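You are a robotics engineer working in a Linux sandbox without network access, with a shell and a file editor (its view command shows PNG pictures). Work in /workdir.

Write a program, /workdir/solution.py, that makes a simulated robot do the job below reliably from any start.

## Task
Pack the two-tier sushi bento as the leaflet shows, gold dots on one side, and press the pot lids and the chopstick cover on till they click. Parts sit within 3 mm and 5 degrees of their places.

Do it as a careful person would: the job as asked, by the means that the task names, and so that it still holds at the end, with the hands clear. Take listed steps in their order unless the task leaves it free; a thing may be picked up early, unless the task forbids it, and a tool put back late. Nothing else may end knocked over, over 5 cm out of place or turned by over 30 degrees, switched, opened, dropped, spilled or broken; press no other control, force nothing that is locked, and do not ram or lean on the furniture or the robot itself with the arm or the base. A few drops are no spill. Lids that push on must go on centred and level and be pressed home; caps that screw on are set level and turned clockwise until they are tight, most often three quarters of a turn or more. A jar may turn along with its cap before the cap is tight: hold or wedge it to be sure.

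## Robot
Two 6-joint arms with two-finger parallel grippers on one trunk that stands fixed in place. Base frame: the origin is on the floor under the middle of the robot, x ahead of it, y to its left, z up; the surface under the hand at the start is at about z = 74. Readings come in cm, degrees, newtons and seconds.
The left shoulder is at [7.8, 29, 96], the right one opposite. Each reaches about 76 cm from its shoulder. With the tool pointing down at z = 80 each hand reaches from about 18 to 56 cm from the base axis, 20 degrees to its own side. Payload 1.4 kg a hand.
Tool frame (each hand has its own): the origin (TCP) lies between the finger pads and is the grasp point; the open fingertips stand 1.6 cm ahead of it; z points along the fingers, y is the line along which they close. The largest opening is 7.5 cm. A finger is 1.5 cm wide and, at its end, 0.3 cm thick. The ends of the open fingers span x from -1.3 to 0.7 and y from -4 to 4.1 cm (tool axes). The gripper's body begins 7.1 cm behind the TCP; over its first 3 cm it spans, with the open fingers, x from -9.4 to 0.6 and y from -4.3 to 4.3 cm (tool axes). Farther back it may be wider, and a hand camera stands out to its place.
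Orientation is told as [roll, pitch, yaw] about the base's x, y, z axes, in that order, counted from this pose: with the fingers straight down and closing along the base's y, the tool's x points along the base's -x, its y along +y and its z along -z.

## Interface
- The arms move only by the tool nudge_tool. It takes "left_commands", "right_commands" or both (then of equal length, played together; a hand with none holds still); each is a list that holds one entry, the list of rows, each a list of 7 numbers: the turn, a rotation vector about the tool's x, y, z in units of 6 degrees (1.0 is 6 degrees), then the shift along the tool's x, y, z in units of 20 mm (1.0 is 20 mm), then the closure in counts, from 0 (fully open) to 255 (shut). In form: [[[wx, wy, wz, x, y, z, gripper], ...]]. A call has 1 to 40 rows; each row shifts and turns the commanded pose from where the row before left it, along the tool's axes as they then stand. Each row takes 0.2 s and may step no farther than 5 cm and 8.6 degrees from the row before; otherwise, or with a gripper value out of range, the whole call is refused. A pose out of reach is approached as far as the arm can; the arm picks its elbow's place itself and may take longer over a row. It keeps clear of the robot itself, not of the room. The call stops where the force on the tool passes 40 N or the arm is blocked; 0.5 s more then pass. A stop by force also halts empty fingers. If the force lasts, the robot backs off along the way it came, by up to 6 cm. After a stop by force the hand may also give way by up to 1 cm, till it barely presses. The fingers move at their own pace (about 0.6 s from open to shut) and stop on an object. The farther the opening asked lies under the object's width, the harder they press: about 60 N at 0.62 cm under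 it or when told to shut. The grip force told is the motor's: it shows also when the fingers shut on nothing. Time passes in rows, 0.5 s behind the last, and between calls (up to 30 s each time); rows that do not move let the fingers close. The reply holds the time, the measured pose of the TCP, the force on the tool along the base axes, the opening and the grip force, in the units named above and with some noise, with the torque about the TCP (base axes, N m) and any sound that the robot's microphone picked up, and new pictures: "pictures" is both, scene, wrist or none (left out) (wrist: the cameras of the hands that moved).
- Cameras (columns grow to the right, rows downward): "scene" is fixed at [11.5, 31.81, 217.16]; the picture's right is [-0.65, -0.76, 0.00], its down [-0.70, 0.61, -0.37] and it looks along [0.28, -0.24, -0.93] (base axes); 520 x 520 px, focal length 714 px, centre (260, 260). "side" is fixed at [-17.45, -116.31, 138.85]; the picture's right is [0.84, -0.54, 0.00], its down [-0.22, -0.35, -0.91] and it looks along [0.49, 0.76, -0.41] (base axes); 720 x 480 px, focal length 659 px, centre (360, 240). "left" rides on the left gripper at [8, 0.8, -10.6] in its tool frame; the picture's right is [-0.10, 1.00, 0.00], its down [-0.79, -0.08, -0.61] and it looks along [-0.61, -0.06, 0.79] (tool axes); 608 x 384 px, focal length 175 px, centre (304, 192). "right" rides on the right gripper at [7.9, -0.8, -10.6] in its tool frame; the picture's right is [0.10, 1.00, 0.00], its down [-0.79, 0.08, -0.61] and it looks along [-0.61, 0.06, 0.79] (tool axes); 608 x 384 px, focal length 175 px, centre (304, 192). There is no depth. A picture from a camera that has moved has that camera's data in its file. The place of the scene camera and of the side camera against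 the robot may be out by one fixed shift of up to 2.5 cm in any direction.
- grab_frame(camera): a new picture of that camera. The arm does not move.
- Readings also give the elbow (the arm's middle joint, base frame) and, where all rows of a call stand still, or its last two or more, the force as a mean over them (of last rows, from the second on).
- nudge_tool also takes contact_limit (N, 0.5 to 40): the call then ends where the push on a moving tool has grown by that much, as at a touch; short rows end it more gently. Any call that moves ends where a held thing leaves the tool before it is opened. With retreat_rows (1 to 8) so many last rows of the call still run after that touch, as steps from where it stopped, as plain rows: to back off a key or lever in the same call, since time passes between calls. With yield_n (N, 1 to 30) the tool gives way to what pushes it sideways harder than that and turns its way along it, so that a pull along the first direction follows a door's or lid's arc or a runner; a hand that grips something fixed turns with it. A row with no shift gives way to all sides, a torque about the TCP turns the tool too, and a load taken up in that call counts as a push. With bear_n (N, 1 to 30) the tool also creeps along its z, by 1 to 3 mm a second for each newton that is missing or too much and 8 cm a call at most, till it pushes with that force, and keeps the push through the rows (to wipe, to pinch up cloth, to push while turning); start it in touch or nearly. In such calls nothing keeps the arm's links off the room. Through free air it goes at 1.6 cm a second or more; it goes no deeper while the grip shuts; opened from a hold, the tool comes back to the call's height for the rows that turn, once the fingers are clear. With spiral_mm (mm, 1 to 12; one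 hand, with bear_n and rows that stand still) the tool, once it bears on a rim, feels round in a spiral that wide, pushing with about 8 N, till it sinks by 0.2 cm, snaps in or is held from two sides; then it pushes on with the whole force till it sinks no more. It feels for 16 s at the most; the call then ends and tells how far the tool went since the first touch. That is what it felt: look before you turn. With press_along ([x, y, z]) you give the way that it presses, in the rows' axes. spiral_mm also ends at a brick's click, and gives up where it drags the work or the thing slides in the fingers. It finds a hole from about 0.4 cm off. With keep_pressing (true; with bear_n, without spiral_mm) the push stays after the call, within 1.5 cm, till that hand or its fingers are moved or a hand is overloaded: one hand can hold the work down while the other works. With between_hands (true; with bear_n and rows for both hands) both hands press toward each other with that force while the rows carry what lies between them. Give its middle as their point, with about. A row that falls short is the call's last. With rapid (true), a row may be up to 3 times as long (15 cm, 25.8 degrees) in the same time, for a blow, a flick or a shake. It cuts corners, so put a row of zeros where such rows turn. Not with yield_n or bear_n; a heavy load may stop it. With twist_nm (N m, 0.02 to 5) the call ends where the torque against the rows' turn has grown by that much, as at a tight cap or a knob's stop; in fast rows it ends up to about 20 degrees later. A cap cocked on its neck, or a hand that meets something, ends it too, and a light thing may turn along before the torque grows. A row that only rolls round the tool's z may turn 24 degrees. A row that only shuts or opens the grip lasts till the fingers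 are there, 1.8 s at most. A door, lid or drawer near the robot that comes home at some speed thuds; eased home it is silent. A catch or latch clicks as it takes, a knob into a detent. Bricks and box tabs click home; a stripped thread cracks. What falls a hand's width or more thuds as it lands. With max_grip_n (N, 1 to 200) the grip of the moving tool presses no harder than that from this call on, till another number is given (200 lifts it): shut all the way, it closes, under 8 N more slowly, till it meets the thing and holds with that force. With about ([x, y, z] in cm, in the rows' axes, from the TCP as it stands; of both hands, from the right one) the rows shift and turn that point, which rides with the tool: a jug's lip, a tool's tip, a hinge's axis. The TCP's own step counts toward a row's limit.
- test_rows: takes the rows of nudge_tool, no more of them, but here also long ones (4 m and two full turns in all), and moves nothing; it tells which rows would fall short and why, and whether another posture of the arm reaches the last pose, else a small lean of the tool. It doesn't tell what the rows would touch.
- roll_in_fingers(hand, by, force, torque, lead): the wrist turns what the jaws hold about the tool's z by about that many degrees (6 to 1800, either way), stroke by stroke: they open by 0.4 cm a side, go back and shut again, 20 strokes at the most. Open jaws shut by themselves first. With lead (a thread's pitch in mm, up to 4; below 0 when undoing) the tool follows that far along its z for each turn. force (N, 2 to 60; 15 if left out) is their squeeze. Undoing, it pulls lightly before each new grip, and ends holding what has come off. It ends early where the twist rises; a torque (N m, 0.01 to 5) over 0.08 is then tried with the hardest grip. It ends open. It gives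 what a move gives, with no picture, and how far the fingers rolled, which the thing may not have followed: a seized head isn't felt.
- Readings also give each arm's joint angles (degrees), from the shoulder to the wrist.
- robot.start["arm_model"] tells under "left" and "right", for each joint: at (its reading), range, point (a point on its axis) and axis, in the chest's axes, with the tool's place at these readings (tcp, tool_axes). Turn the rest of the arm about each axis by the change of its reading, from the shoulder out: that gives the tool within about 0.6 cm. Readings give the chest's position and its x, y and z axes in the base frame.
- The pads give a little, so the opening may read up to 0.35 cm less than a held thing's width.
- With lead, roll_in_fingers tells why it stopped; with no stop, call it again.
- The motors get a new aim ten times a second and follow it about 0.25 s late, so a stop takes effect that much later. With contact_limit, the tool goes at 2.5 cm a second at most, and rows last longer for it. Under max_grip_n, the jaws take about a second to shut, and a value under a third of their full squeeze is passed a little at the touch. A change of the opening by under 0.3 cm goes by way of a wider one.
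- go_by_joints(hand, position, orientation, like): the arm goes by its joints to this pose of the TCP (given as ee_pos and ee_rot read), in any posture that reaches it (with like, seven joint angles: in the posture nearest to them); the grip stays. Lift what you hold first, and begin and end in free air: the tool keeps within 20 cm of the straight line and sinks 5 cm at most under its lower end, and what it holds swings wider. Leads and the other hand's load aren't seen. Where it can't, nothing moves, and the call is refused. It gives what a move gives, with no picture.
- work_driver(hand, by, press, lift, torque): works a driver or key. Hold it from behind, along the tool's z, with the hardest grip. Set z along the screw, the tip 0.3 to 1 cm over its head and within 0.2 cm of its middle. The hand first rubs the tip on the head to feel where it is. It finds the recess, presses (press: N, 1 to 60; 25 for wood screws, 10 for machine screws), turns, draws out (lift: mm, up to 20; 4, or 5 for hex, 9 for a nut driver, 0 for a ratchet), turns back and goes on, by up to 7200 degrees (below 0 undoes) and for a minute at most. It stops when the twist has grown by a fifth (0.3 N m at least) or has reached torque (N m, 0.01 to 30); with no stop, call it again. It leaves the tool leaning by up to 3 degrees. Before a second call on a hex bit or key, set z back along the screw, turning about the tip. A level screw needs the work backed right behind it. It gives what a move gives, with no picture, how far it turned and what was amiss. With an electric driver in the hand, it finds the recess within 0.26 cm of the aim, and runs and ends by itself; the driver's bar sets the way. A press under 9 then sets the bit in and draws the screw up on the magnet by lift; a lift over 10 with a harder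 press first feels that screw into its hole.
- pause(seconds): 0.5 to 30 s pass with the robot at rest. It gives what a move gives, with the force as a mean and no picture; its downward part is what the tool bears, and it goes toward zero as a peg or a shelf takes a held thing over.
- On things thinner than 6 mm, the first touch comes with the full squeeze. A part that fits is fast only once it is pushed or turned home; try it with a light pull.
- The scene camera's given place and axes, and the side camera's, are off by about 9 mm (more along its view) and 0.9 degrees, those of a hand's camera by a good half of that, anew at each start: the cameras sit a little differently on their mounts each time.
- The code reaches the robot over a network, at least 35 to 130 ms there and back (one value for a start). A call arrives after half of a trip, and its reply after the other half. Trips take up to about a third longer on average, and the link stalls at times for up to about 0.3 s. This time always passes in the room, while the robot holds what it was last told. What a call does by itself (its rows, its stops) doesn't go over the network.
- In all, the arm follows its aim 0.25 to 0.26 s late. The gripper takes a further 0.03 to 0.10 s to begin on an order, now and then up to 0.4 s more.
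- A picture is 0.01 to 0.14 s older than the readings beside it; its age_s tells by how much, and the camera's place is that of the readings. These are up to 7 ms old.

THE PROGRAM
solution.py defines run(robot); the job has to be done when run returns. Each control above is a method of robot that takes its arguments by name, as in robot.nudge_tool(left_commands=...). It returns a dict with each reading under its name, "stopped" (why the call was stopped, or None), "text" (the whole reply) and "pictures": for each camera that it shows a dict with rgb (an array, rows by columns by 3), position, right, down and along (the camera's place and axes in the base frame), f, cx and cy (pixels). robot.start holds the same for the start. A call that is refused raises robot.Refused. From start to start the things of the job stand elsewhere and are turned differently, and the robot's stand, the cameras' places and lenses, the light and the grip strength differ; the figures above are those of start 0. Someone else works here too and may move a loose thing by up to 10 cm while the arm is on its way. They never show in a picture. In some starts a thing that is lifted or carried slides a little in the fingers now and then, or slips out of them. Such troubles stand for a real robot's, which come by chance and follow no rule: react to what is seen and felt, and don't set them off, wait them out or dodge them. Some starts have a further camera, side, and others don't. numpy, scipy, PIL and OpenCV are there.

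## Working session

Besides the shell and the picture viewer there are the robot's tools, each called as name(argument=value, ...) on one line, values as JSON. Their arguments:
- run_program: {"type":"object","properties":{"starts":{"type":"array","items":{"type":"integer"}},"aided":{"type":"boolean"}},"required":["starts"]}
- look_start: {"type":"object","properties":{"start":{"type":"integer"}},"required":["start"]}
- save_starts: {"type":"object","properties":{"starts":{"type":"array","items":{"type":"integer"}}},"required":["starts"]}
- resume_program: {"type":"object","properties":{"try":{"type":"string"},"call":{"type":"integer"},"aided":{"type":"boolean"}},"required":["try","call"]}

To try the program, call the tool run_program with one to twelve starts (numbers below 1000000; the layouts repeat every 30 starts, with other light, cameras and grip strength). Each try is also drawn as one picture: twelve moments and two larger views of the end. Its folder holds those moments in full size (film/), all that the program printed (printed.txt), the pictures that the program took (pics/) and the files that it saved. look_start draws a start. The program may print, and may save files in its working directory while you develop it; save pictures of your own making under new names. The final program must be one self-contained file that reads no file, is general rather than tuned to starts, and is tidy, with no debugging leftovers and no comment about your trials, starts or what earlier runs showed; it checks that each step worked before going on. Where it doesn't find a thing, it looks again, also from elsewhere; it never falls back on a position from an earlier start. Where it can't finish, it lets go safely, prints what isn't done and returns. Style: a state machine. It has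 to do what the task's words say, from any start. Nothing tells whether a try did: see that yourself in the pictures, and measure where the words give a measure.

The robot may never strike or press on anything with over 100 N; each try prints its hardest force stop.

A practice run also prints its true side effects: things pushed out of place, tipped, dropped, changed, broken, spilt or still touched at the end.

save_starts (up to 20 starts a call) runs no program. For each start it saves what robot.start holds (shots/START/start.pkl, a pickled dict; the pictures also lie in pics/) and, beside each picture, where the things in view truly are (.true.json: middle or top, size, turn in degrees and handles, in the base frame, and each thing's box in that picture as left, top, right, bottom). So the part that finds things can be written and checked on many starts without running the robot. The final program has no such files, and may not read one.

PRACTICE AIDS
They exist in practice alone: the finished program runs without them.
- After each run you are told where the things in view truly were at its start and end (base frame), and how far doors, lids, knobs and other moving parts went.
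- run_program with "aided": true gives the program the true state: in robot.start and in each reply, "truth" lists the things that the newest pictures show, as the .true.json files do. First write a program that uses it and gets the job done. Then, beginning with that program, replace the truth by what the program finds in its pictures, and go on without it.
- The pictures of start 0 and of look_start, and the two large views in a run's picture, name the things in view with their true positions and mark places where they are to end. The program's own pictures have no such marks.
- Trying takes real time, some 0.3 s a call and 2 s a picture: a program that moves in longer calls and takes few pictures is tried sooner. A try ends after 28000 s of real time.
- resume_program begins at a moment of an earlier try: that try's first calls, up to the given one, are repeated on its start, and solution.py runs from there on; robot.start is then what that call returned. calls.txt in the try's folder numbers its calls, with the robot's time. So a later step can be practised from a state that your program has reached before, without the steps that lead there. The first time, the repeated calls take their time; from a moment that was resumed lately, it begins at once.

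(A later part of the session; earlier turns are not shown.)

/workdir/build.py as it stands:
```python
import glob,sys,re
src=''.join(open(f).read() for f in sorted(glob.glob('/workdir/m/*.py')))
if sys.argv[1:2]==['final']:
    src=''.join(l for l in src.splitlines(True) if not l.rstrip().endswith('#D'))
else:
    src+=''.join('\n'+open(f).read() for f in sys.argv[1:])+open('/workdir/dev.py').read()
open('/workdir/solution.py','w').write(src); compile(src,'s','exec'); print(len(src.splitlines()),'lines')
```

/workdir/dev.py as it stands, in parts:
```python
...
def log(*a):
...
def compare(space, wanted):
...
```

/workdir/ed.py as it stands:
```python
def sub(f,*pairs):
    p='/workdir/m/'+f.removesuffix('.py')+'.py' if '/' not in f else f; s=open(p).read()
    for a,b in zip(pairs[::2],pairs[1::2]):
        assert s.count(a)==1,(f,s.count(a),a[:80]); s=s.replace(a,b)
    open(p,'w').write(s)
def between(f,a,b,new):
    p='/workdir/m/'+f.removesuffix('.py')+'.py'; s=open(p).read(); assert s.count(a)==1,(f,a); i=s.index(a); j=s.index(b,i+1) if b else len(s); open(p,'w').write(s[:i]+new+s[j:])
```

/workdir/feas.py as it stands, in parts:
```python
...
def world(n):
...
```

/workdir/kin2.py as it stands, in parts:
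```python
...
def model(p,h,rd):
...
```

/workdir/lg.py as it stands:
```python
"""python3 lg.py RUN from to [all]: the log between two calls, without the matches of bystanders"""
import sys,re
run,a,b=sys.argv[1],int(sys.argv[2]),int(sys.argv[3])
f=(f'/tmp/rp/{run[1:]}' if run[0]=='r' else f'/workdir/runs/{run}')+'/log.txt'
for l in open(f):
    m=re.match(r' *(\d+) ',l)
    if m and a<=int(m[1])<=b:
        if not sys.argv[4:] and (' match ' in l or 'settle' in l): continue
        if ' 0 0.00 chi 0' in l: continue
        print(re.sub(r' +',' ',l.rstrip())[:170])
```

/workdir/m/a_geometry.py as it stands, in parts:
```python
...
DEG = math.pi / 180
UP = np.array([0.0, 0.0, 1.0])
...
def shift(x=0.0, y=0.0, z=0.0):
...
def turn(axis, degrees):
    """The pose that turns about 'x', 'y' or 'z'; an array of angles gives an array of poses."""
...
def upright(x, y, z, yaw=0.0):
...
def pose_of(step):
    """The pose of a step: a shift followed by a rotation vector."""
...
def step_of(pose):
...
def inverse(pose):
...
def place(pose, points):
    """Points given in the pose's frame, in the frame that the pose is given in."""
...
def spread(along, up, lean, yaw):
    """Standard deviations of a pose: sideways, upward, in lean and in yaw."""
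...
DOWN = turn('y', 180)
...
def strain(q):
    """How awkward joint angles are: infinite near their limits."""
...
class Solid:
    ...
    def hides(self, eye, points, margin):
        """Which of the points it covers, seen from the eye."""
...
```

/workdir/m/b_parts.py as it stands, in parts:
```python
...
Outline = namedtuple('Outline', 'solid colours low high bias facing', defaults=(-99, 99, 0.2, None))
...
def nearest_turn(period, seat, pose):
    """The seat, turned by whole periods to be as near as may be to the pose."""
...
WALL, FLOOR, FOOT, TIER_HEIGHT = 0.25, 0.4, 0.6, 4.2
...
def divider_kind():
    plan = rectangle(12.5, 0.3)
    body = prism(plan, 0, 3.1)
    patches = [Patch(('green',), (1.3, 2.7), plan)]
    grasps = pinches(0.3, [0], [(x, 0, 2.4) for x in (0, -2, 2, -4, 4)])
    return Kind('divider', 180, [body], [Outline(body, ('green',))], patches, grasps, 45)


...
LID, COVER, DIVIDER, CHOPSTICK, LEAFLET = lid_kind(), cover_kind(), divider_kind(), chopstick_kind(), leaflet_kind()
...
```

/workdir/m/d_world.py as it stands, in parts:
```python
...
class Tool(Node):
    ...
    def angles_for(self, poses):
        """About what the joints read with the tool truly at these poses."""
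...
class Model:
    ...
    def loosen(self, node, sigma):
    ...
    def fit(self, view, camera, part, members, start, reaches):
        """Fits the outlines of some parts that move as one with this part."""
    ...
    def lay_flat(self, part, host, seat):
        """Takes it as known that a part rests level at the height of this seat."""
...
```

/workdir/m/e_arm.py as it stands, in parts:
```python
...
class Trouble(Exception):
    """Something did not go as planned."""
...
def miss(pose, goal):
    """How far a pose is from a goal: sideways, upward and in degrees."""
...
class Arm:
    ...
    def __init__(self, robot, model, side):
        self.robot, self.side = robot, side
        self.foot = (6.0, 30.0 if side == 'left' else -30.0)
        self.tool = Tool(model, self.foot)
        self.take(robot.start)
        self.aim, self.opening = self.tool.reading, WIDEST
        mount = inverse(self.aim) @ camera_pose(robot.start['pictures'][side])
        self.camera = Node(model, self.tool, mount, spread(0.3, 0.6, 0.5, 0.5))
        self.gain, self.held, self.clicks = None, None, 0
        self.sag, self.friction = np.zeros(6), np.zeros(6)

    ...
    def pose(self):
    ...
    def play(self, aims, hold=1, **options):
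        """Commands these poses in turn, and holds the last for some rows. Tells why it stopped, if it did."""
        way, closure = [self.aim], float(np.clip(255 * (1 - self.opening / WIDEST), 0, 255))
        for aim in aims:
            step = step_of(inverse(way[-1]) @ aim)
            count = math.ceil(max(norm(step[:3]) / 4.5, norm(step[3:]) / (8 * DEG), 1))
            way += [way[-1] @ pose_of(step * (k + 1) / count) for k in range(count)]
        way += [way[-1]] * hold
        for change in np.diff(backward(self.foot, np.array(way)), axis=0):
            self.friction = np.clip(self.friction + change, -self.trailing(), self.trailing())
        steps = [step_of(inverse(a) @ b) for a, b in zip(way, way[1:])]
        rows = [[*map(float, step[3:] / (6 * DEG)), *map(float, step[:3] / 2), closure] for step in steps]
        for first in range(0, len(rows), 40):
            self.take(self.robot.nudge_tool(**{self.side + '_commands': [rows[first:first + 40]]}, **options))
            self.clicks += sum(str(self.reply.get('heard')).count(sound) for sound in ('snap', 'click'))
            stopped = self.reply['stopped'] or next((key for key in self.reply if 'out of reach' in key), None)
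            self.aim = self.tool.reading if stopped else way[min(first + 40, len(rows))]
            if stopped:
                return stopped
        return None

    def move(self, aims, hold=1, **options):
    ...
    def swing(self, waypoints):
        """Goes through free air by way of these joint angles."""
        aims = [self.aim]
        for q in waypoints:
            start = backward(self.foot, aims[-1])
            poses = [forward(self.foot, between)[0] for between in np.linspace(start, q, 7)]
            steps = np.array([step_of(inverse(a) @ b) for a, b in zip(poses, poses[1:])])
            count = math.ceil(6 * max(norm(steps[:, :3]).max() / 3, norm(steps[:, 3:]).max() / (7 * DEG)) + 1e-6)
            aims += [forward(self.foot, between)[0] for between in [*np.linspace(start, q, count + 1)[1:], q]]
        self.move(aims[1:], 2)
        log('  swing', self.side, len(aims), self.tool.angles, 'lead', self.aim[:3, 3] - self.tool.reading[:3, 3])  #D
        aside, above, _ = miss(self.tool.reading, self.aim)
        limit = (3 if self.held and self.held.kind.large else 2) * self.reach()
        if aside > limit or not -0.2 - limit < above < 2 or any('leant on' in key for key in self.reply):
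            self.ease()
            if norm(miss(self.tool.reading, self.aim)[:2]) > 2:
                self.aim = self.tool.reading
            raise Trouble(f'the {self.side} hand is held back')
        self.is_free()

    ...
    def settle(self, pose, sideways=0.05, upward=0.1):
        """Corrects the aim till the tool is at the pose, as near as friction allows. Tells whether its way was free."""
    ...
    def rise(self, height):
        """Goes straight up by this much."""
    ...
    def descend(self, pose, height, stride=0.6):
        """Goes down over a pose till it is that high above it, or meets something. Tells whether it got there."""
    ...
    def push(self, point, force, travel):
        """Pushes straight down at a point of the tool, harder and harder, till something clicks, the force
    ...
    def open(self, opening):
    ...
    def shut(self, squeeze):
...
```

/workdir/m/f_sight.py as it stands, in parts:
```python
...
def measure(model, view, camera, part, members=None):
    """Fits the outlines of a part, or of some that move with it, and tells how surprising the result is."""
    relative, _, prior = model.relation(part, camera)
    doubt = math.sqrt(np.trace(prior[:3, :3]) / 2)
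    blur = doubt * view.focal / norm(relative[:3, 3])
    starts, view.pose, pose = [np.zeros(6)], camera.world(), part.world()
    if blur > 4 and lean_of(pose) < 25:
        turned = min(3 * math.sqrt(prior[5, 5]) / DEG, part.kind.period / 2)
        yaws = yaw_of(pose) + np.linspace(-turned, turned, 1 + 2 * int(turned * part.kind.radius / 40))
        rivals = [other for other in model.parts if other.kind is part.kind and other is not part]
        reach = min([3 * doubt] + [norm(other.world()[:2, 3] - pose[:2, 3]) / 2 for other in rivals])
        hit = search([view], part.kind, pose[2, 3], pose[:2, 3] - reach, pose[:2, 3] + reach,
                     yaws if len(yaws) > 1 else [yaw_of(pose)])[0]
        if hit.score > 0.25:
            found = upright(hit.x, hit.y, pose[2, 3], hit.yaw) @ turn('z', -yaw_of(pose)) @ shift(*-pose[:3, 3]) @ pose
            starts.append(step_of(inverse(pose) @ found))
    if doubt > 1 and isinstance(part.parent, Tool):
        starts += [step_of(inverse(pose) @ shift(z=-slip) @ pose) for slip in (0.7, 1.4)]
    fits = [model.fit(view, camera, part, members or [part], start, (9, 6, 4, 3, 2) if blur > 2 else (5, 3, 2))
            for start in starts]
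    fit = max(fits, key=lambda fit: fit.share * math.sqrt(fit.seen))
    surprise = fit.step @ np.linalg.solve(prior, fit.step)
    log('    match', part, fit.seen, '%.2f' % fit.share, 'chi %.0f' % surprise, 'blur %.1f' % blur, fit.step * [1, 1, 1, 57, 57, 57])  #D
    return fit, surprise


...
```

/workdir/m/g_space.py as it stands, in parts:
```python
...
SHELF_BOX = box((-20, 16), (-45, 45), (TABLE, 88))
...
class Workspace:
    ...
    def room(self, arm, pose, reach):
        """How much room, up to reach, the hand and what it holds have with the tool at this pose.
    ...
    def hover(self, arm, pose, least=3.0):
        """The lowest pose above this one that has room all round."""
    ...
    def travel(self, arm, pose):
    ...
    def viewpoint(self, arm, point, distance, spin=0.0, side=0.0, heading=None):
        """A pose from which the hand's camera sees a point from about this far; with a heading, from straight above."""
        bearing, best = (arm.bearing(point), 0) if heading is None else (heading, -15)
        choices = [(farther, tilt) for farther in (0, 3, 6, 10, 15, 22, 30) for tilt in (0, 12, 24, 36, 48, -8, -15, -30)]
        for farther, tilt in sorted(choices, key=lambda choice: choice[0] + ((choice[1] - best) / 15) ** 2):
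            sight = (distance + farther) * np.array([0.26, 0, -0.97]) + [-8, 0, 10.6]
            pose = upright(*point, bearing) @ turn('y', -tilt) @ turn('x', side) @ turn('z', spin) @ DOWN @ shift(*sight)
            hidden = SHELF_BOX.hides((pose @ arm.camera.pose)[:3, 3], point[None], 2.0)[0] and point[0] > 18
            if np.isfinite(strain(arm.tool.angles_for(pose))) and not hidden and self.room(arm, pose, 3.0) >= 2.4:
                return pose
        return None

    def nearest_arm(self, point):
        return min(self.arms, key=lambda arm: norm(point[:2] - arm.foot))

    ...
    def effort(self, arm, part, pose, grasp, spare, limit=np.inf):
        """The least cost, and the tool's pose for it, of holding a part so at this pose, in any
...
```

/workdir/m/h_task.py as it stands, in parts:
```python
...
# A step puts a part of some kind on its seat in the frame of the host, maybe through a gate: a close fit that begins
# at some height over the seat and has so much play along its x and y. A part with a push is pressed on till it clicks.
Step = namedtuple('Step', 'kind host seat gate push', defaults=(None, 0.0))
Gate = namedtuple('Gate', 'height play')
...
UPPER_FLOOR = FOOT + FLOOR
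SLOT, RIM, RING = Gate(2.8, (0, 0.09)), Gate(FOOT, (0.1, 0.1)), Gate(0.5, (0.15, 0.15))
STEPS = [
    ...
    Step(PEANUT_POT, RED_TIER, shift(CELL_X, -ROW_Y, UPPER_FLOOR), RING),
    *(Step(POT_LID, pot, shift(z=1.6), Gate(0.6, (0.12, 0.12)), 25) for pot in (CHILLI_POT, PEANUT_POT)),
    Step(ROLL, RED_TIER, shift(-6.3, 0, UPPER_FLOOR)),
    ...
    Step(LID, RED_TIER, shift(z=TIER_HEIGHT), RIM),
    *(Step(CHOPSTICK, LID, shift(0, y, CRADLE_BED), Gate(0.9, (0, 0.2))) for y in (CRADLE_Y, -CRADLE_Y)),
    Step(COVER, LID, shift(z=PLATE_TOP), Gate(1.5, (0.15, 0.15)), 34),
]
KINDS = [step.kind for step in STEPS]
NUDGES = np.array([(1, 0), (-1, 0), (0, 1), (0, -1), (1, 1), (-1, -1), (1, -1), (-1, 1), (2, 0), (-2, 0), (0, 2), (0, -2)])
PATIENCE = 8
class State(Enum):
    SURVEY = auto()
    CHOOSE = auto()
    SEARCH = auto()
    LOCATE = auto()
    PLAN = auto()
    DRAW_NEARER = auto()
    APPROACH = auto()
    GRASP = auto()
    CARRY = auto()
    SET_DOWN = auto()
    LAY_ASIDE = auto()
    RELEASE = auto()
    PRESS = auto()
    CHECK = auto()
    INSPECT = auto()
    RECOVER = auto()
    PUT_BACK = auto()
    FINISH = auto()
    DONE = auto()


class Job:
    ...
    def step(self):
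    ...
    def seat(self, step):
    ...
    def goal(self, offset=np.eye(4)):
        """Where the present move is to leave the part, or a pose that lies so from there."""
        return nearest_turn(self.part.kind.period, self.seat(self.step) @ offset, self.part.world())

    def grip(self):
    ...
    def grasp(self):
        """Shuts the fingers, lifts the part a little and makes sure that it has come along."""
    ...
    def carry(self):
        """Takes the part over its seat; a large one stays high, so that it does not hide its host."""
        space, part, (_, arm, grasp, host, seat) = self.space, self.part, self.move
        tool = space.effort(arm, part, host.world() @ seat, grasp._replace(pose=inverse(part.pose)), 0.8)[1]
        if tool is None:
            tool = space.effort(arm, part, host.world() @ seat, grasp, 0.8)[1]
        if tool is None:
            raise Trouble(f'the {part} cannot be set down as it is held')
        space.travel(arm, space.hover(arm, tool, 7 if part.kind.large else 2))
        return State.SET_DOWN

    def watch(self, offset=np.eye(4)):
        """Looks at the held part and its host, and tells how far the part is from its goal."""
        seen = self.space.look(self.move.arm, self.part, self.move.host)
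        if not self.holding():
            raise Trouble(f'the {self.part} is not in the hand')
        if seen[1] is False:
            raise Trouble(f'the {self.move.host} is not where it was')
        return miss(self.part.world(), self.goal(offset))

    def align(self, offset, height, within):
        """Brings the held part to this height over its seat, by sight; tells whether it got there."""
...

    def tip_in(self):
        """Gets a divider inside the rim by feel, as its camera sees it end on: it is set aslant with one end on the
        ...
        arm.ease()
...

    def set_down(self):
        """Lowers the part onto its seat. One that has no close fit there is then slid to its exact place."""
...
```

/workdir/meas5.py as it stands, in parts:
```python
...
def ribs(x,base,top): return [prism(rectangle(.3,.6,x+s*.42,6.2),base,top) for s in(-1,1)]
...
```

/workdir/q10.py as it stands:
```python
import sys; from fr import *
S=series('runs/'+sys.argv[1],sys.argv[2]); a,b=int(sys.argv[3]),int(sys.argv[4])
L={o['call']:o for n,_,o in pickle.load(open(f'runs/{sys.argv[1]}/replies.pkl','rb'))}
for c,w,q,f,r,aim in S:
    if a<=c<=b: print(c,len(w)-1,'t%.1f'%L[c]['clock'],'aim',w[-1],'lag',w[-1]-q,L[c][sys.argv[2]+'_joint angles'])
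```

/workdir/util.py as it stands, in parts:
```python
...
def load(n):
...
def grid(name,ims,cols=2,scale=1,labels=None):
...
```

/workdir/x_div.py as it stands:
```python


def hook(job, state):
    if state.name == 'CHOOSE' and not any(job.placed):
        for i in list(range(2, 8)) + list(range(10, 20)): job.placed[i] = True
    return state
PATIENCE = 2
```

```bash
cd /workdir; cp -r m bak/m_0820; cat > e5.py <<'EOF'
from ed import *
sub('b_parts', "[Outline(body, ('green',))], patches, grasps, 45)", "[Outline(body, ('green',), bias=0.7)], patches, grasps, 45)")
sub('f_sight', """    fits = [model.fit(""", """    if part.kind is DIVIDER and prior[0, 0] > 0.1:
        starts += [np.r_[along, np.zeros(5)] for along in (-1.2, -0.6, 0.6, 1.2)]
    fits = [model.fit(""")
sub('h_task',
"""# at some height over the seat and has so much play along its x and y. A part with a push is pressed on till it clicks.""",
"""# at some height over the seat and has play in two of x, y and yaw. A part with a push is pressed on till it clicks.""",
"SLOT, RIM, RING = Gate(2.8, (0, 0.09)), Gate(FOOT, (0.1, 0.1)), Gate(0.5, (0.15, 0.15))",
"SLOT, RIM, RING = Gate(2.8, (0, 0.12, 1.0)), Gate(FOOT, (0.1, 0.1, 0)), Gate(0.5, (0.15, 0.15, 0))",
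"Gate(0.6, (0.12, 0.12))", "Gate(0.6, (0.12, 0.12, 0))",
"Gate(0.9, (0, 0.2))", "Gate(0.9, (0, 0.2, 1.5))",
"Gate(1.5, (0.15, 0.15))", "Gate(1.5, (0.15, 0.15, 0))",
"NUDGES = np.array([(1, 0), (-1, 0), (0, 1), (0, -1), (1, 1), (-1, -1), (1, -1), (-1, 1), (2, 0), (-2, 0), (0, 2), (0, -2)])",
"""NUDGES = np.array([(0, 0), (0, 0), (1, 0), (-1, 0), (0, 1), (0, -1), (1, 1), (-1, -1), (1, -1), (-1, 1)])
# How a divider may stand beside its seat, clear of walls and ribs.
ASKEW = [upright(0, 1.5, 0, yaw) for yaw in (30, -30)]""",
"""    SET_DOWN = auto()
""", """    STAND_ASKEW = auto()
    TURN_ACROSS = auto()
    SET_DOWN = auto()
""",
"""        return nearest_turn(self.part.kind.period, self.seat(self.step) @ offset, self.part.world())
""", """        return nearest_turn(self.part.kind.period, self.move.host.world() @ self.move.seat @ offset, self.part.world())

    def askew(self):
        return min(ASKEW, key=lambda offset: miss(self.part.world(), self.goal(offset))[2])
""")
between('h_task', "        tool = space.effort(arm, part, host.world() @ seat, grasp._replace", "    def watch(", '''        stops = ASKEW if part.kind is DIVIDER else [np.eye(4)]
        for held in (grasp._replace(pose=inverse(part.pose)), grasp):
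            efforts = [space.effort(arm, part, host.world() @ seat @ stop, held, 0.8) for stop in stops]
            tool = min(efforts, key=lambda effort: effort[0])[1]
            if tool is not None:
                space.travel(arm, space.hover(arm, tool, 7 if part.kind.large else 2))
                return State.STAND_ASKEW if part.kind is DIVIDER else State.SET_DOWN
        raise Trouble(f'the {part} cannot be set down as it is held')

''')
between('h_task', "    def tip_in(self):", "    def set_down(", '''    def stand_askew(self):
        """The camera sees a held divider end on, and so cannot tell how it lies in the fingers. It is
        therefore stood askew on the floor of its tier, and gripped afresh there."""
        part, (_, arm, grasp, host, seat), askew = self.part, self.move, self.askew()
        for along in (0, 0.9, -0.9):
            offset = askew @ shift(along)
            if self.align(offset, 5.2, 0.3):
                arm.descend(self.goal(offset) @ inverse(part.pose), 0.2, 0.8)
            if self.watch()[1] < 2:
                break
            arm.rise(1.5)
        else:
            raise Trouble(f'the {part} does not go into the {host}')
        nominal = self.goal(offset) @ grasp.pose
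        arm.open(0.9)
        arm.descend(shift(z=-miss(arm.pose(), nominal)[1]) @ arm.pose(), 0.3)
        arm.shut(part.kind.squeeze)
        self.model.loosen(part, spread(0.05, 1.0, 5, 0) + [0.5, 0, 0, 0, 0, 0])
        self.model.lay_flat(part, host, seat)
        compare(self.space, [part, host])  #D
        return State.TURN_ACROSS

    def turn_across(self):
        """Lifts a divider over the ribs, but not over the rim, and turns it square to the walls. If it
        has then pushed the tier, it stands against a wall, and its seat is taken to lie a little way back."""
        part, arm, askew = self.part, self.move.arm, step_of(self.askew())
        for share in (1, 0.5, 0):
            tool = self.goal(pose_of(askew * share)) @ inverse(part.pose)
            arm.settle(shift(z=SLOT.height + 0.5) @ tool, 0.2, 0.2)
            self.watch()
        along = (inverse(self.move.host.world() @ self.move.seat) @ part.world())[0, 3]
        log('  across', along)  #D
        self.move = self.move._replace(seat=self.move.seat @ shift(along + np.clip(along, -0.15, 0.15)))
        return State.SET_DOWN

    def enter(self, gate):
        """Lowers the held part through a close fit; where it meets an edge it is lifted and tried a little aside.
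        A large part hides its host, so it is left on the edge, where both can be seen before it is taken up again."""
        arm, part = self.move.arm, self.part
        play = np.diag(np.r_[gate.play[:2], 0, 0, 0, gate.play[2] * DEG])
        nudges = NUDGES[:2 if part.kind.large and not self.redone[self.index] else None] @ play[play.any(1)]
        deep = gate.height - 0.25 if self.step.push else max(gate.height / 2 + 0.03, gate.height - 0.8)
        for tries, nudge in enumerate(map(pose_of, nudges), 1):
            if self.align(nudge, gate.height + (0.5 if part.kind.radius > 6 else 0.35), 0.1):
                tool = self.goal(nudge) @ inverse(part.pose)
                if arm.descend(tool, gate.height - 0.2, 0.3) or part.kind is not DIVIDER:
                    arm.descend(tool, -1.0)
            if self.step.push and arm.clicks == self.clicks:
                arm.push(place(part.pose, part.kind.height * UP[None])[0], 10, gate.height + 0.3)
            height = self.watch()[1]
            log('  seated?', nudges[tries - 1][[0, 1, 5]] * [1, 1, 57], step_of(inverse(self.goal()) @ part.world()) * [1, 1, 1, 57, 57, 57], arm.clicks - self.clicks)  #D
            if height < deep or (self.step.push and arm.clicks > self.clicks):
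                return
            if part.kind.large and tries == len(nudges) and height < gate.height + 0.5:
                return
            if part.kind is not DIVIDER:
                arm.rise(max(gate.height - height, 0) + 1.0)
        raise Trouble(f'the {part} does not go in')

''')
EOF
PYTHONPATH=. python e5.py && python build.py x_div.py; grep -n "self.goal(" m/h_task.py | wc -l; python lg.py 030_start27 40 75 | cut -c1-200 | grep -vE "match|TRUTH" | head -60
```

```text
2548 lines
14
 40 swing left 11 [-63.93 50.26 42.79 65.76 17.95 8.22] lead [-0.13 0.14 0.53]
 41 route 0.3 0 0
 42 swing left 22 [-85.14 -19.61 104.68 84.74 0.43 0.73] lead [-0.05 0.25 -0.03]
 43 scores left [('black tier', np.float64(0.79))]
 43 snap 10 ['black tier'] []
 43 snap 11 ['black tier'] []
 43 snap 12 ['black tier'] []
 43 snap 13 ['black tier'] []
 43 snap 14 ['black tier'] []
 43 snap 15 ['black tier'] []
 43 snap 16 ['black tier'] []
 43 snap 17 ['black tier'] []
 43 errors left [ 0. 0.48 -0.98 5.87 -1.42 -0.42 0.2 0.01 0.02 0.23 0. 0. -0. -0. -0. 0. ]
 43 route 0.3 0 0
 44 swing left 23 [ -0.92 -25.01 64.72 80.38 0.7 0.06] lead [ 0.13 0.21 -0.05]
 44 route 0.3 0 0
 45 swing right 30 [22.55 38.84 71.06 71.11 0.1 0.25] lead [0.04 0.02 0.13]
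 46 snap 18 ['black tier'] [True]
 46 route 0.3 0 0
 47 swing right 13 [ 32.06 17.95 103.29 59.85 0. -0.16] lead [-0.19 0.12 0.12]
 48 ends 1 -1.1 1.86 0.98 1.37/2.08
 48 snap 19 ['black tier'] [True]
 48 STATE CHOOSE 20 None real 123
 48 STATE SEARCH 20 None real 123
 48 route 0.3 0 0
 49 swing right 26 [-84.44 -19.81 104.78 85.13 -0.33 -0.16] lead [-0.1 0.03 -0.04]
 49 route 0.3 0 0
 50 swing left 23 [-84.79 -19.51 104.11 84.8 -0.45 0.28] lead [ 0.04 0.46 -0.25]
 51 route 0.3 0 0
 52 swing left 23 [ -0.85 -24.79 64.81 80.38 0.57 -0.07] lead [0.02 0.21 0.09]
 52 route 0.3 0 0
 53 swing right 18 [-60.09 44.59 49.95 86.26 -0.7 -0.01] lead [ 0.15 0.05 -0.14]
 54 snap 20 [] []
 54 route 0.3 0 0
 55 swing right 13 [-43.04 59.28 22.2 87.22 -0.91 -0.06] lead [ 0. 0.02 -0.3 ]
 56 snap 21 [] []
 56 route 0.3 0 0
 57 swing right 14 [-24.39 56.42 31.84 69.14 -1.08 -0.19] lead [-0.07 -0.01 0.18]
 58 snap 22 [] []
 58 route 0.3 0 0
 59 swing right 20 [-12.01 7.01 105.64 68.36 -0.69 -0.59] lead [-0.05 0.09 0.1 ]
 60 ends 0 0.0 1.24 2.41 1.79/2.31
 60 snap 23 [] []
 60 route 0.3 0 0
 61 swing right 16 [ 6.93 53.59 34.41 92.89 -0.5 0.17] lead [-0.14 0.2 0. ]
 62 snap 24 [] []
 62 route 0.3 0 0
 63 swing right 19 [48.13 29.63 75.09 76.28 -0.12 0.87] lead [-0.15 0.27 0.21]
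 64 ends 0 -0.1 0.61 1.31 0.87/1.15
 64 snap 25 [] []
 64 route 0.3 0 0
 65 swing right 13 [37. 51.93 36.03 80.84 -0.12 0.39] lead [ 0.02 -0.05 -0.13]
 66 snap 26 [] []
 66 route 0.3 0 0
 67 swing right 39 [-84.39 -19.9 104.84 84.77 -0.17 -0.4 ] lead [-0.19 0.15 -0.04]
 67 route 0.3 0 0
 68 REPLY stopped in row 29 (left hand): the arm was blocked; the commanded pose is now the measured one [] {'stopped in row 29 (left hand)': 'the arm was blocked; the co
 68 TROUBLE the left arm stopped: stopped in row 29 (left hand): the arm was blocked; the commanded pose is now the measured one
 68 STATE RECOVER 20 None real 193
 68 route 0.3 0 0
```

```bash
cd /workdir; python lg.py 030_start27 66 100 | cut -c1-260 | grep -vE "match|TRUTH" | head -40; python - <<'EOF'
import pickle,numpy as np
L=pickle.load(open('runs/030_start27/replies.pkl','rb'))
for n,a,o in L:
    if o['call'] in (0,66,67,68,69,70): print(o['call'],o.get('left_ee_pos'),o.get('left_ee_rot'),o.get('left_force'),o.get('left_elbow'),o.get('left_joint angles'))
t=L[0][2]['truth']; t=t['things'] if isinstance(t,dict) else t
for x in t: print(x['name'],x['centre'],x['yaw'])
EOF
ls runs/030_start27/pics | head -30 | tr '\n' ' '
```

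```text
 66 snap 26 [] []
 66 route 0.3 0 0
 67 swing right 39 [-84.39 -19.9 104.84 84.77 -0.17 -0.4 ] lead [-0.19 0.15 -0.04]
 67 route 0.3 0 0
 68 REPLY stopped in row 29 (left hand): the arm was blocked; the commanded pose is now the measured one [] {'stopped in row 29 (left hand)': 'the arm was blocked; the co
 68 TROUBLE the left arm stopped: stopped in row 29 (left hand): the arm was blocked; the commanded pose is now the measured one
 68 STATE RECOVER 20 None real 193
 68 route 0.3 0 0
 69 swing left 31 [-86.67 -21.47 108.01 80.85 3.92 1.43] lead [-0.54 0.5 0.87]
 70 found divider [ 0.8 25.44 25.32 99. ]
 70 found divider [ 0.33 26.32 17.84 96. ]
 70 found divider [ 0.3 24.34 32.8 99. ]
 70 STATE CHOOSE 20 None real 213
 70 STATE LOCATE 20 divider real 213
 70 route 0.3 0 7
 71 swing left 18 [-34.91 13.79 109.64 45.64 2.74 4.33] lead [-1.56 0.72 -0.51]
 72 snap 27 ['divider'] [False]
 72 route 0.3 0 0
 73 swing left 11 [-46.07 24.63 102.75 57.13 2.33 4.86] lead [-1.52 0.71 -0.03]
 74 snap 28 ['divider'] [False]
 74 route 0.3 0 0
 75 swing left 12 [-26.58 23.23 96.3 50.49 2.24 3.63] lead [-1.19 0.6 -0.51]
 76 snap 29 ['divider'] [False]
 76 TROUBLE the divider is not where it was
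 76 STATE RECOVER 20 divider real 233
 76 route 0.3 0 0
 77 swing left 21 [-86.97 -21.18 108.21 81.1 3.83 2.03] lead [-0.36 0.34 1.05]
 78 STATE CHOOSE 20 divider real 239
 78 STATE LOCATE 20 divider real 239
 78 route 0.3 0 7
 79 swing left 21 [-16.93 5.51 120.55 43.02 1.54 4.35] lead [-1.48 0.58 -0.23]
 80 snap 30 ['divider'] [True]
 80 STATE PLAN 20 divider real 245
 80 move divider right 2.7 black tier [ -4.25 0. 2.94 0. -24.87 0. ]
 80 STATE APPROACH 20 divider real 245
 80 route 0.3 0 0
 81 swing left 23 [ 4.24 -30.78 71.39 75.52 -4.65 -0.42] lead [ 1.14 -0.5 0.1 ]
 81 route 0.3 0 2
 83 swing right 52 [68.22 60.76 38.99 56.96 8.68 30.03] lead [-0.05 -0.02 -0.25]
 84 snap 31 ['divider'] [True]
0 [30.77, 12.91, 99.17] [-1.1, -0.6, -0.2] [-0.6, 0.0, -0.7] [13.34, 26.05, 121.76] [30.1, 13.6, 0.0, 86.5, 78.8, 89.4, 29.9]
66 [31.65, 29.8, 123.4] [0.6, -59.8, -1.0] [-0.3, -0.9, 0.2] [-3.13, 30.07, 119.76] [0.8, -24.8, 0.0, 78.5, 66.5, 90.5, -0.1]
67 [31.66, 29.8, 123.41] [0.6, -59.8, -0.9] [0.4, -0.4, 0.3] [-3.13, 30.07, 119.76] [0.8, -24.8, 0.0, 78.5, 66.5, 90.5, -0.1]
68 [58.48, 5.96, 86.73] [1.3, -26.0, -22.4] [-1.3, 1.0, -1.0] [29.7, 19.08, 106.34] [25.1, 66.5, 0.0, 28.7, 58.8, 92.5, 2.5]
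69 [8.1, 11.63, 97.71] [3.6, -12.7, -85.2] [-0.5, 0.0, 1.6] [5.62, 37.65, 120.71] [86.6, -21.5, 0.0, 121.8, 67.0, 93.9, 1.4]
70 None None None None None
black bento tier [37.9, -15.6, 76.1] -84.0
red bento tier [47.0, -40.2, 76.4] -88.0
bento divider [19.5, 24.6, 75.9] -81.0
bento divider [22.6, 25.1, 75.9] -81.0
bento divider [25.8, 25.6, 75.9] -81.0
carrot maki [61.9, 15.9, 75.3] -98.0
carrot maki [53.1, 4.5, 75.6] 121.0
avocado maki [41.8, 31.9, 75.3] 180.0
avocado maki [48.6, 16.3, 75.9] 146.0
cabbage maki [32.7, 3.4, 75.8] 80.0
cabbage maki [21.8, -2.0, 75.3] 21.0
rice paper roll [43.6, 5.5, 76.1] 10.0
rice ball [24.9, 6.6, 75.7] 153.0
peanut sauce pot [52.7, -60.1, 75.1] 16.0
chilli sauce pot [24.1, -68.4, 75.1] 77.0
bento lid [28.4, -39.8, 75.2] -88.0
000_left.json 000_left.png 000_right.json 000_right.png 000_scene.json 000_scene.png 000_side.json 000_side.png 005_scene.json 005_scene.png 006_scene.json 006_scene.png 011_right.json 011_right.png 013_right.json 013_right.png 016_right.json 016_right.png 019_right.json 019_right.png 021_right.json 021_right.png 024_right.json 024_right.png 027_right.json 027_right.png 029_right.json 029_right.png 034_scene.json 034_scene.png 
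```

```bash
cd /workdir; python - <<'EOF'
import cv2,glob,numpy as np
from util import grid
f=sorted(glob.glob('runs/030_start27/pics/*_scene.png'))
ims=[cv2.imread(x)[...,::-1] for x in f[:2]]+[cv2.imread(x)[...,::-1] for x in glob.glob('runs/030_start27/pics/*_side.png')[:1]]
ims=[cv2.resize(i,(780,780 if i.shape[0]==520 else 520)) for i in ims]
ims=[np.pad(i,((0,780-i.shape[0]),(0,0),(0,0))) for i in ims]
grid('a',ims,len(ims),0.8)
EOF
```

```text
(no output)
```

View /workdir/v/a.png

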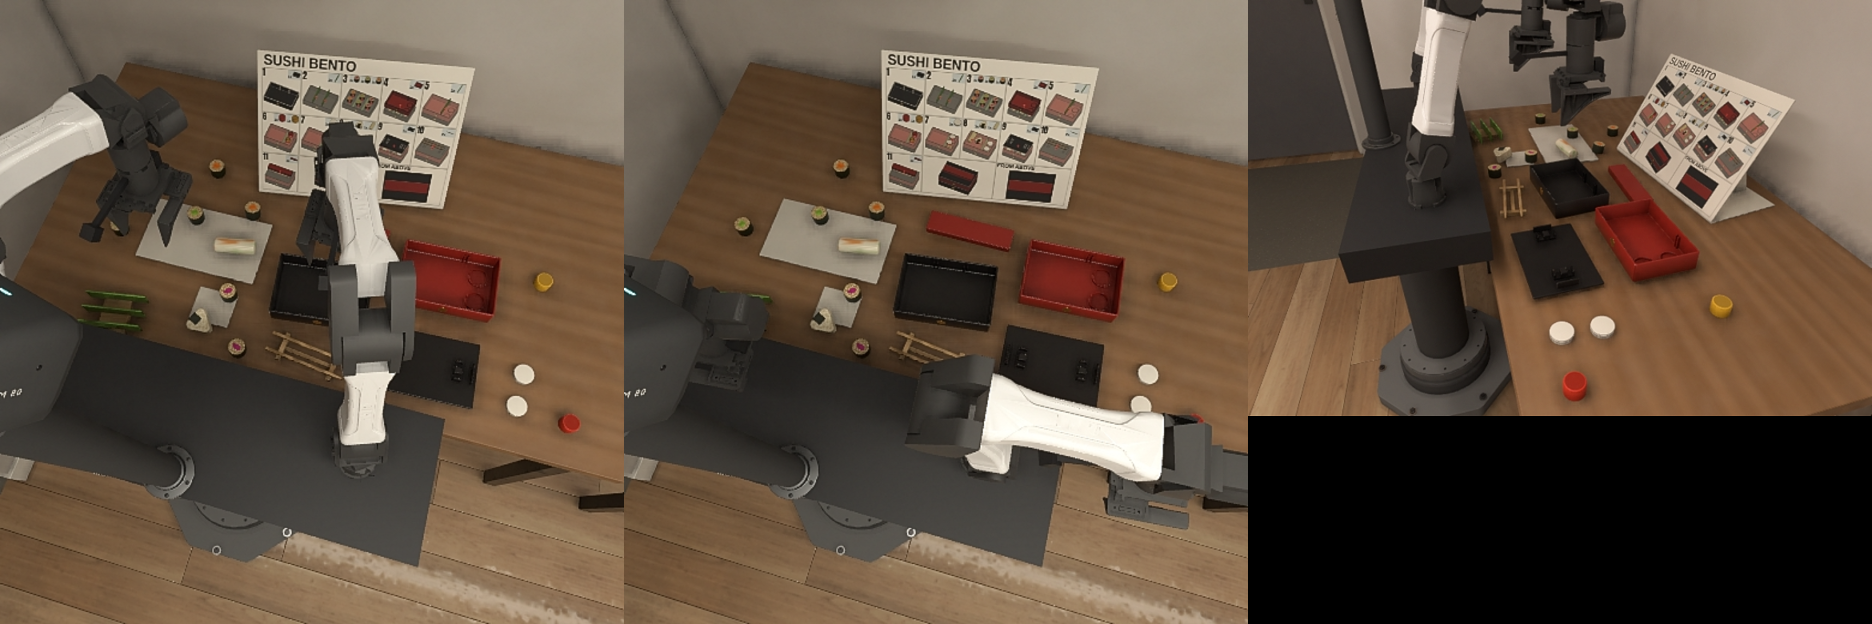

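```bash
cd /workdir; python - <<'EOF'
import pickle,numpy as np
np.set_printoptions(suppress=True,precision=2,linewidth=200)
L=pickle.load(open('runs/030_start27/replies.pkl','rb'))
for n,a,o in L:
    if o['call']==68:
        print(o['text'][:900]); r=np.array(a['left_commands'][0]); print(len(r)); print(r[20:36])
    if o['call'] in (67,68): print(o['clock'])
t=L[0][2]['truth']; t=t['things'] if isinstance(t,dict) else t
print([ (x['name'],x['centre'],x['yaw'],x.get('size')) for x in t if 'leaf' in x['name'] or 'instr' in x['name']])
EOF
grep -h "found leaflet" runs/030_start27/log.txt; grep -l "arm was blocked" runs/02[5-9]*/log.txt runs/030*/log.txt; grep -h "REPLY stopped" runs/02[5-9]*/log.txt runs/030*/log.txt | cut -c1-100 | head -20
```

```text
203.7
clock: 210.7
left_ee_pos: [58.48, 5.96, 86.73]
left_ee_rot: [1.3, -26.0, -22.4]
left_force: [-1.3, 1.0, -1.0]
left_mean force: [-1.63, 0.7, -0.08]
left_moment: [0.01, 0.02, 0.0]
left_width: 7.47
left_gripper_force: 0.0
left_joint angles: [25.1, 66.5, 0.0, 28.7, 58.8, 92.5, 2.5]
left_elbow: [29.7, 19.08, 106.34]
right_ee_pos: [7.77, -48.02, 98.62]
right_ee_rot: [-0.1, -10.3, -84.7]
right_force: [-0.5, -0.4, -0.6]
right_mean force: [0.16, 0.4, 0.06]
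right_moment: [-0.01, 0.03, -0.01]
right_width: 7.52
right_gripper_force: 0.1
right_joint angles: [-84.4, -19.9, 0.0, 118.6, 71.1, 90.2, 0.3]
right_elbow: [5.16, -22.82, 120.83]
left joints allow a turn about the tool's z of: [120.0, -110.0]
chest position: [0.01, -0.01, 95.99]
chest axes: [[1.0, 0.0, 0.0], [0.0, 1.0, 0.0], [0.0, 0.0, 1.0]]
stops so far: 1
stopped in row 29 (left hand): the arm was blocked; the commanded pose is now the measure
29
[[ 0.08  0.22  0.14  0.36 -0.58  1.23  0.  ]
 [ 0.08  0.22  0.14  0.41 -0.58  1.23  0.  ]
 [ 0.07  0.22  0.15  0.46 -0.59  1.23  0.  ]
 [ 0.07  0.22  0.15  0.51 -0.59  1.23  0.  ]
 [ 0.    0.    0.   -0.    0.   -0.    0.  ]
 [ 0.   -0.02 -0.   -0.04 -0.   -0.05  0.  ]
 [ 0.    0.    0.    0.    0.    0.    0.  ]
 [ 0.    0.    0.    0.    0.    0.    0.  ]
 [ 0.    0.    0.    0.    0.    0.    0.  ]]
210.7
[]
   3 found leaflet [  0.61  71.79 -16.26 -80.  ]
  24 found leaflet [  0.65  70.44 -14.01 -82.5 ]
runs/026_start13/log.txt
runs/028_start17/log.txt
runs/029_start25/log.txt
runs/030_start27/log.txt
  73 REPLY stopped in row 7 (left hand): the arm was blocked (hand on something outside); the comman
 405 REPLY stopped in row 23 (left hand): the arm was blocked; the commanded pose is now the measure
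1570 REPLY stopped in row 3 (left hand): the held thing left the tool; the commanded pose is now the
1496 REPLY stopped in row 13 (right hand): the held thing left the tool; the commanded pose is now t
2040 REPLY stopped in row 2 (right hand): the held thing left the tool; the commanded pose is now th
 661 REPLY stopped in row 3 (left hand): the arm was blocked; the commanded pose is now the measured
 524 REPLY stopped in row 7 (right hand): the held thing left the tool; the commanded pose is now th
 517 REPLY stopped in row 7 (right hand): the held thing left the tool; the commanded pose is now th
1005 REPLY stopped in row 11 (right hand): the held thing left the tool; the commanded pose is now t
1661 REPLY stopped in row 7 (right hand): the held thing left the tool; the commanded pose is now th
  68 REPLY stopped in row 29 (left hand): the arm was blocked; the commanded pose is now the measure
```

```bash
cd /workdir; export OMP_NUM_THREADS=1; cat fr.py | head -30; python q10.py 030_start27 left 50 75; python q10.py 028_start17 left 402 408;  python q10.py 029_start25 left 657 664; python lg.py 028_start17 400 407 | grep -vE "match|TRUTH" | cut -c1-150; python lg.py 029_start25 655 663 all| grep -vE "match|TRUTH" | cut -c1-150
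```

```text
"""per start and arm: friction lag and settle quality"""
import sys,pickle,glob,re,numpy as np
exec(open('m/a_geometry.py').read())
np.set_printoptions(suppress=True,precision=2,linewidth=200)
def series(run,side):
    L=pickle.load(open(f'{run}/replies.pkl','rb')); foot=(6.0,30.0 if side=='left' else -30.0)
    def rd(o):
        p=shift(*o[side+'_ee_pos']); p[:3,:3]=Rotation.from_euler('xyz',o[side+'_ee_rot'],degrees=True).as_matrix(); return p@DOWN
    aim=rd(L[0][2]); out=[]
    for n,a,o in L[1:]:
        if side+'_commands' not in a: continue
        way=[aim]
        for r in a[side+'_commands'][0]: way.append(way[-1]@pose_of(np.r_[np.array(r[3:6])*2,np.array(r[:3])*6*DEG]))
        aim=way[-1]; r=rd(o)
        if o['stopped'] or any('out of reach' in k for k in o): aim=r
        out.append((o['call'],backward(foot,np.array(way)),backward(foot,r),o[side+'_force'],r,aim))
    return out
if __name__=='__main__':
  for run in sorted(glob.glob('runs/'+sys.argv[1]+'_*'),key=lambda s:int(s.split('start')[1])):
    for side in ('right','left'):
        S=series(run,side); res=[]; gain=[]
        for j in range(6):
            X=[];Y=[]
            for (c0,w0,q0,*_),(c1,w1,q1,*_) in zip(S,S[1:]):
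                d=w1[-1,j]-w1[0,j]; d0=w0[-1,j]-w0[0,j]
                if 0.8<abs(d)<4 and 0.8<abs(d0)<4 and d*d0<0 and np.abs(w1[-1]-w1[0]).max()<5:
                    Y.append(np.sign(d)*((w1[-1,j]-q1[j])-(w0[-1,j]-q0[j]))/2)
            res.append(np.median(Y) if len(Y)>3 else np.nan); gain.append(np.subtract(*np.percentile(Y,[75,25])) if len(Y)>3 else np.nan)
        print(run[5:].ljust(12),side.ljust(5),np.array(res),np.array(gain))
50 24 t150.3 aim [-85. -20. 105.  85.   0.   0.] lag [-0.21 -0.49  0.89  0.2   0.45 -0.28] [84.8, -19.5, 0.0, 117.9, 71.0, 89.6, 0.3]
52 24 t156.4 aim [  0. -25.  65.  80.  -0.  -0.] lag [ 0.85 -0.21  0.19 -0.38 -0.57  0.07] [0.8, -24.8, 0.0, 78.6, 66.6, 90.5, -0.1]
68 29 t210.7 aim [-25.18  64.06  15.39  70.09   2.58   2.5 ] lag [-0.04 -2.6   0.71 -2.65  0.08  0.03] [25.1, 66.5, 0.0, 28.7, 58.8, 92.5, 2.5]
69 32 t217.8 aim [-85. -20. 105.  85.  -0.  -0.] lag [ 1.67  1.47 -3.01  4.15 -3.92 -1.43] [86.6, -21.5, 0.0, 121.8, 67.0, 93.9, 1.4]
71 19 t223.4 aim [-34.89  14.94 109.67  48.97   1.81   4.9 ] lag [ 0.02  1.15  0.03  3.32 -0.93  0.57] [34.9, 13.8, 0.0, 123.4, 31.9, 92.8, 4.4]
72 1 t224.2 aim [-34.89  14.94 109.67  48.97   1.81   4.9 ] lag [ 0.03  1.16 -0.01  3.35 -0.93  0.56] [34.9, 13.8, 0.0, 123.4, 31.9, 92.8, 4.4]
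73 12 t227.6 aim [-46.4   25.59 102.82  60.24   0.76   4.97] lag [-0.33  0.96  0.07  3.11 -1.56  0.11] [46.0, 24.6, 0.0, 116.6, 43.3, 92.3, 4.8]
74 1 t228.4 aim [-46.4   25.59 102.82  60.24   0.76   4.97] lag [-0.33  0.96  0.07  3.11 -1.56  0.11] [46.0, 24.6, 0.0, 116.6, 43.3, 92.3, 4.8]
75 13 t232.0 aim [-26.34  24.17  96.4   52.98   1.79   3.75] lag [ 0.25  0.94  0.1   2.49 -0.45  0.12] [26.6, 23.2, 0.0, 110.2, 36.6, 92.3, 3.7]
402 3 t690.4 aim [-59.6   46.6   92.6   -6.59   1.05  -1.86] lag [-0.18  0.88 -0.31 -0.02  0.56 -0.13] [59.4, 45.7, 0.0, 106.7, -20.3, 90.5, -1.7]
403 5 t692.0 aim [-59.55  45.85  90.87  -7.15   0.38  -1.63] lag [-0.12 -0.19 -0.69 -0.02  0.13  0.04] [59.4, 46.0, 0.0, 105.3, -20.9, 90.3, -1.7]
404 6 t693.8 aim [-59.52  41.    90.13  -1.89   0.36  -1.65] lag [-0.21 -0.63 -0.23 -0.07  0.31  0.09] [59.4, 41.6, 0.0, 104.1, -15.6, 90.2, -1.7]
405 23 t699.6 aim [-21.9   83.07   9.25  38.9   -1.12  -3.48] lag [-0.01  0.64  0.25 -1.33 -0.22 -0.28] [21.9, 83.4, 0.0, 20.7, 27.6, 89.1, -3.2]
406 8 t701.9 aim [-21.9   83.07   9.25  38.9   -1.12  -3.48] lag [ 0.01  0.15 -0.49  0.21 -0.1  -0.12] [21.9, 83.0, 0.0, 23.2, 25.1, 89.0, -3.3]
407 3 t703.0 aim [-21.89  84.11   9.    37.94  -1.21  -3.59] lag [ 0.01  1.08 -1.81  0.83 -0.11 -0.12] [21.9, 83.2, 0.0, 24.2, 23.6, 88.9, -3.4]
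408 3 t704.2 aim [-21.9   84.66   9.    37.38  -1.23  -3.6 ] lag [ 0.04  0.01  0.   -0.11 -0.24 -0.2 ] [21.9, 84.9, 0.0, 22.4, 23.9, 88.9, -3.4]
657 1 t1186.5 aim [-10.24  49.03  41.78  84.68  -1.91   2.11] lag [0.05 0.06 0.63 0.07 0.13 0.33] [10.3, 49.0, 0.0, 55.0, 70.8, 88.0, 1.8]
658 14 t1190.0 aim [-17.56  73.87  14.14  87.36  -1.9    2.59] lag [-0.25 -0.12 -1.    0.29  0.14  0.08] [17.3, 74.1, 0.0, 28.6, 73.5, 87.9, 2.5]
659 1 t1190.7 aim [-17.56  73.87  14.14  87.36  -1.9    2.59] lag [-0.26 -0.24 -0.26  0.27  0.21  0.09] [17.3, 74.1, 0.0, 28.1, 73.4, 87.9, 2.5]
660 2 t1192.0 aim [-17.55  72.56  14.06  87.95  -1.9    2.58] lag [-0.26 -0.96 -2.69  2.83  0.2   0.09] [17.3, 73.9, 0.0, 29.8, 71.8, 87.9, 2.5]
661 3 t1193.4 aim [-17.53  74.12  10.27  90.99  -1.9    2.56] lag [-0.28 -1.66 -7.26  6.59  0.1   0.11] [17.2, 75.7, 0.0, 31.4, 70.6, 88.0, 2.5]
662 6 t1195.2 aim [-17.19  72.63  14.44  89.85  -2.     2.39] lag [-0.08  1.14 -0.95  1.63  0.1  -0.01] [17.1, 71.6, 0.0, 29.0, 74.5, 87.9, 2.4]
663 18 t1199.4 aim [10.79 73.15 14.17 88.52 -1.85  2.31] lag [ 0.04  0.97 -2.16  1.72  0.27  0.07] [-10.8, 72.2, 0.0, 29.9, 73.1, 87.8, 2.3]
664 1 t1200.1 aim [10.79 73.15 14.17 88.52 -1.85  2.31] lag [ 0.04  0.97 -2.16  1.72  0.27  0.07] [-10.8, 72.2, 0.0, 30.0, 73.1, 87.8, 2.3]
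 400 descend 1.01 aside 0.06 held 1.31 0.86 [-0.6, -0.5, -0.1]
 401 descend 0.55 aside 0.02 held 1.33 0.89 [-0.4, -0.4, -0.2]
 402 descend 0.51 aside 0.10 held 1.56 1.41 [-0.1, 0.5, 0.9]
 403 TROUBLE the carrot maki meets something on its way down
 403 STATE RECOVER 20 carrot maki real 743
 403 STATE PUT_BACK 20 carrot maki real 743
 404 route 0.3 0 4
 405 REPLY stopped in row 23 (left hand): the arm was blocked; the commanded pose is now the measured one [] {'stopped in row 23 (left hand)': 'the ar
 405 TROUBLE the left arm stopped: stopped in row 23 (left hand): the arm was blocked; the commanded pose is now the measured one
 405 STATE RECOVER 20 carrot maki real 748
 405 STATE PUT_BACK 20 carrot maki real 748
 405 route 0.3 0 0
 406 swing left 9 [-21.91 82.92 9.74 38.69 -1.02 -3.36] lead [ 0.05 -0.03 0.12]
 407 descend 2.64 aside 0.08 held 0.04 0.22 [-0.5, -0.4, 0.0]
 655 snap 168 [] []
 655 route 0.3 0 0
 656 swing left 16 [-10.29 48.97 41.15 84.61 -2.04 1.79] lead [-0.29 0.11 -0.3 ]
 657 snap 169 [] []
 657 found avocado maki [ 0.66 64.37 11.45 0. ]
 657 route 0.3 0 0
 658 swing left 13 [-17.32 74. 15.14 87.07 -2.04 2.51] lead [ 0.25 -0.27 0.51]
 659 snap 170 ['avocado maki'] [False]
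 661 REPLY stopped in row 3 (left hand): the arm was blocked; the commanded pose is now the measured one [] {'stopped in row 3 (left hand)': 'the arm 
 661 found avocado maki [ 0.4 58.21 39.61 0. ]
 662 route 0.3 0 0
 663 swing left 17 [10.75 72.18 16.33 86.8 -2.12 2.24] lead [-0.13 0.09 0.12]
```

```bash
cd /workdir; cat > e6.py <<'EOF'
from ed import *
between('g_space', "        choices = [(farther, tilt) for farther in", "    def nearest_arm(", '''        farther, tilt = np.array(list(product((0, 3, 6, 10, 15, 22, 30), (0, 12, 24, 36, 48, -8, -15, -30)))).T
        sights = np.array([shift(*(distance + more) * np.array([0.26, 0, -0.97]) + [-8, 0, 10.6]) for more in farther])
        poses = upright(*point, bearing) @ turn('y', -tilt) @ turn('x', side) @ turn('z', spin) @ DOWN @ sights
        costs = farther + ((tilt - best) / 15) ** 2 + strain(arm.tool.angles_for(poses))
        for pose in poses[np.argsort(costs)[:np.isfinite(costs).sum()]]:
            hidden = SHELF_BOX.hides((pose @ arm.camera.pose)[:3, 3], point[None], 2.0)[0] and point[0] > 18
            if not hidden and self.room(arm, pose, 3.0) >= 2.4:
                return pose
        return None

''')
sub('e_arm', "        self.gain, self.held, self.clicks = None, None, 0\n", "        self.gain, self.held, self.clicks, self.aim_known = None, None, 0, True\n",
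"""            if stopped:
                return stopped
""", """            if stopped:
                self.aim_known = False
                return stopped
""",
"""        aside, above, _ = miss(self.tool.reading, self.aim)
        limit""", """        if not self.aim_known:
            self.aim, self.aim_known = self.tool.reading, True
        aside, above, _ = miss(self.tool.reading, self.aim)
        limit""")
EOF
PYTHONPATH=. python e6.py && python build.py x_div.py
```

```text
2552 lines
```

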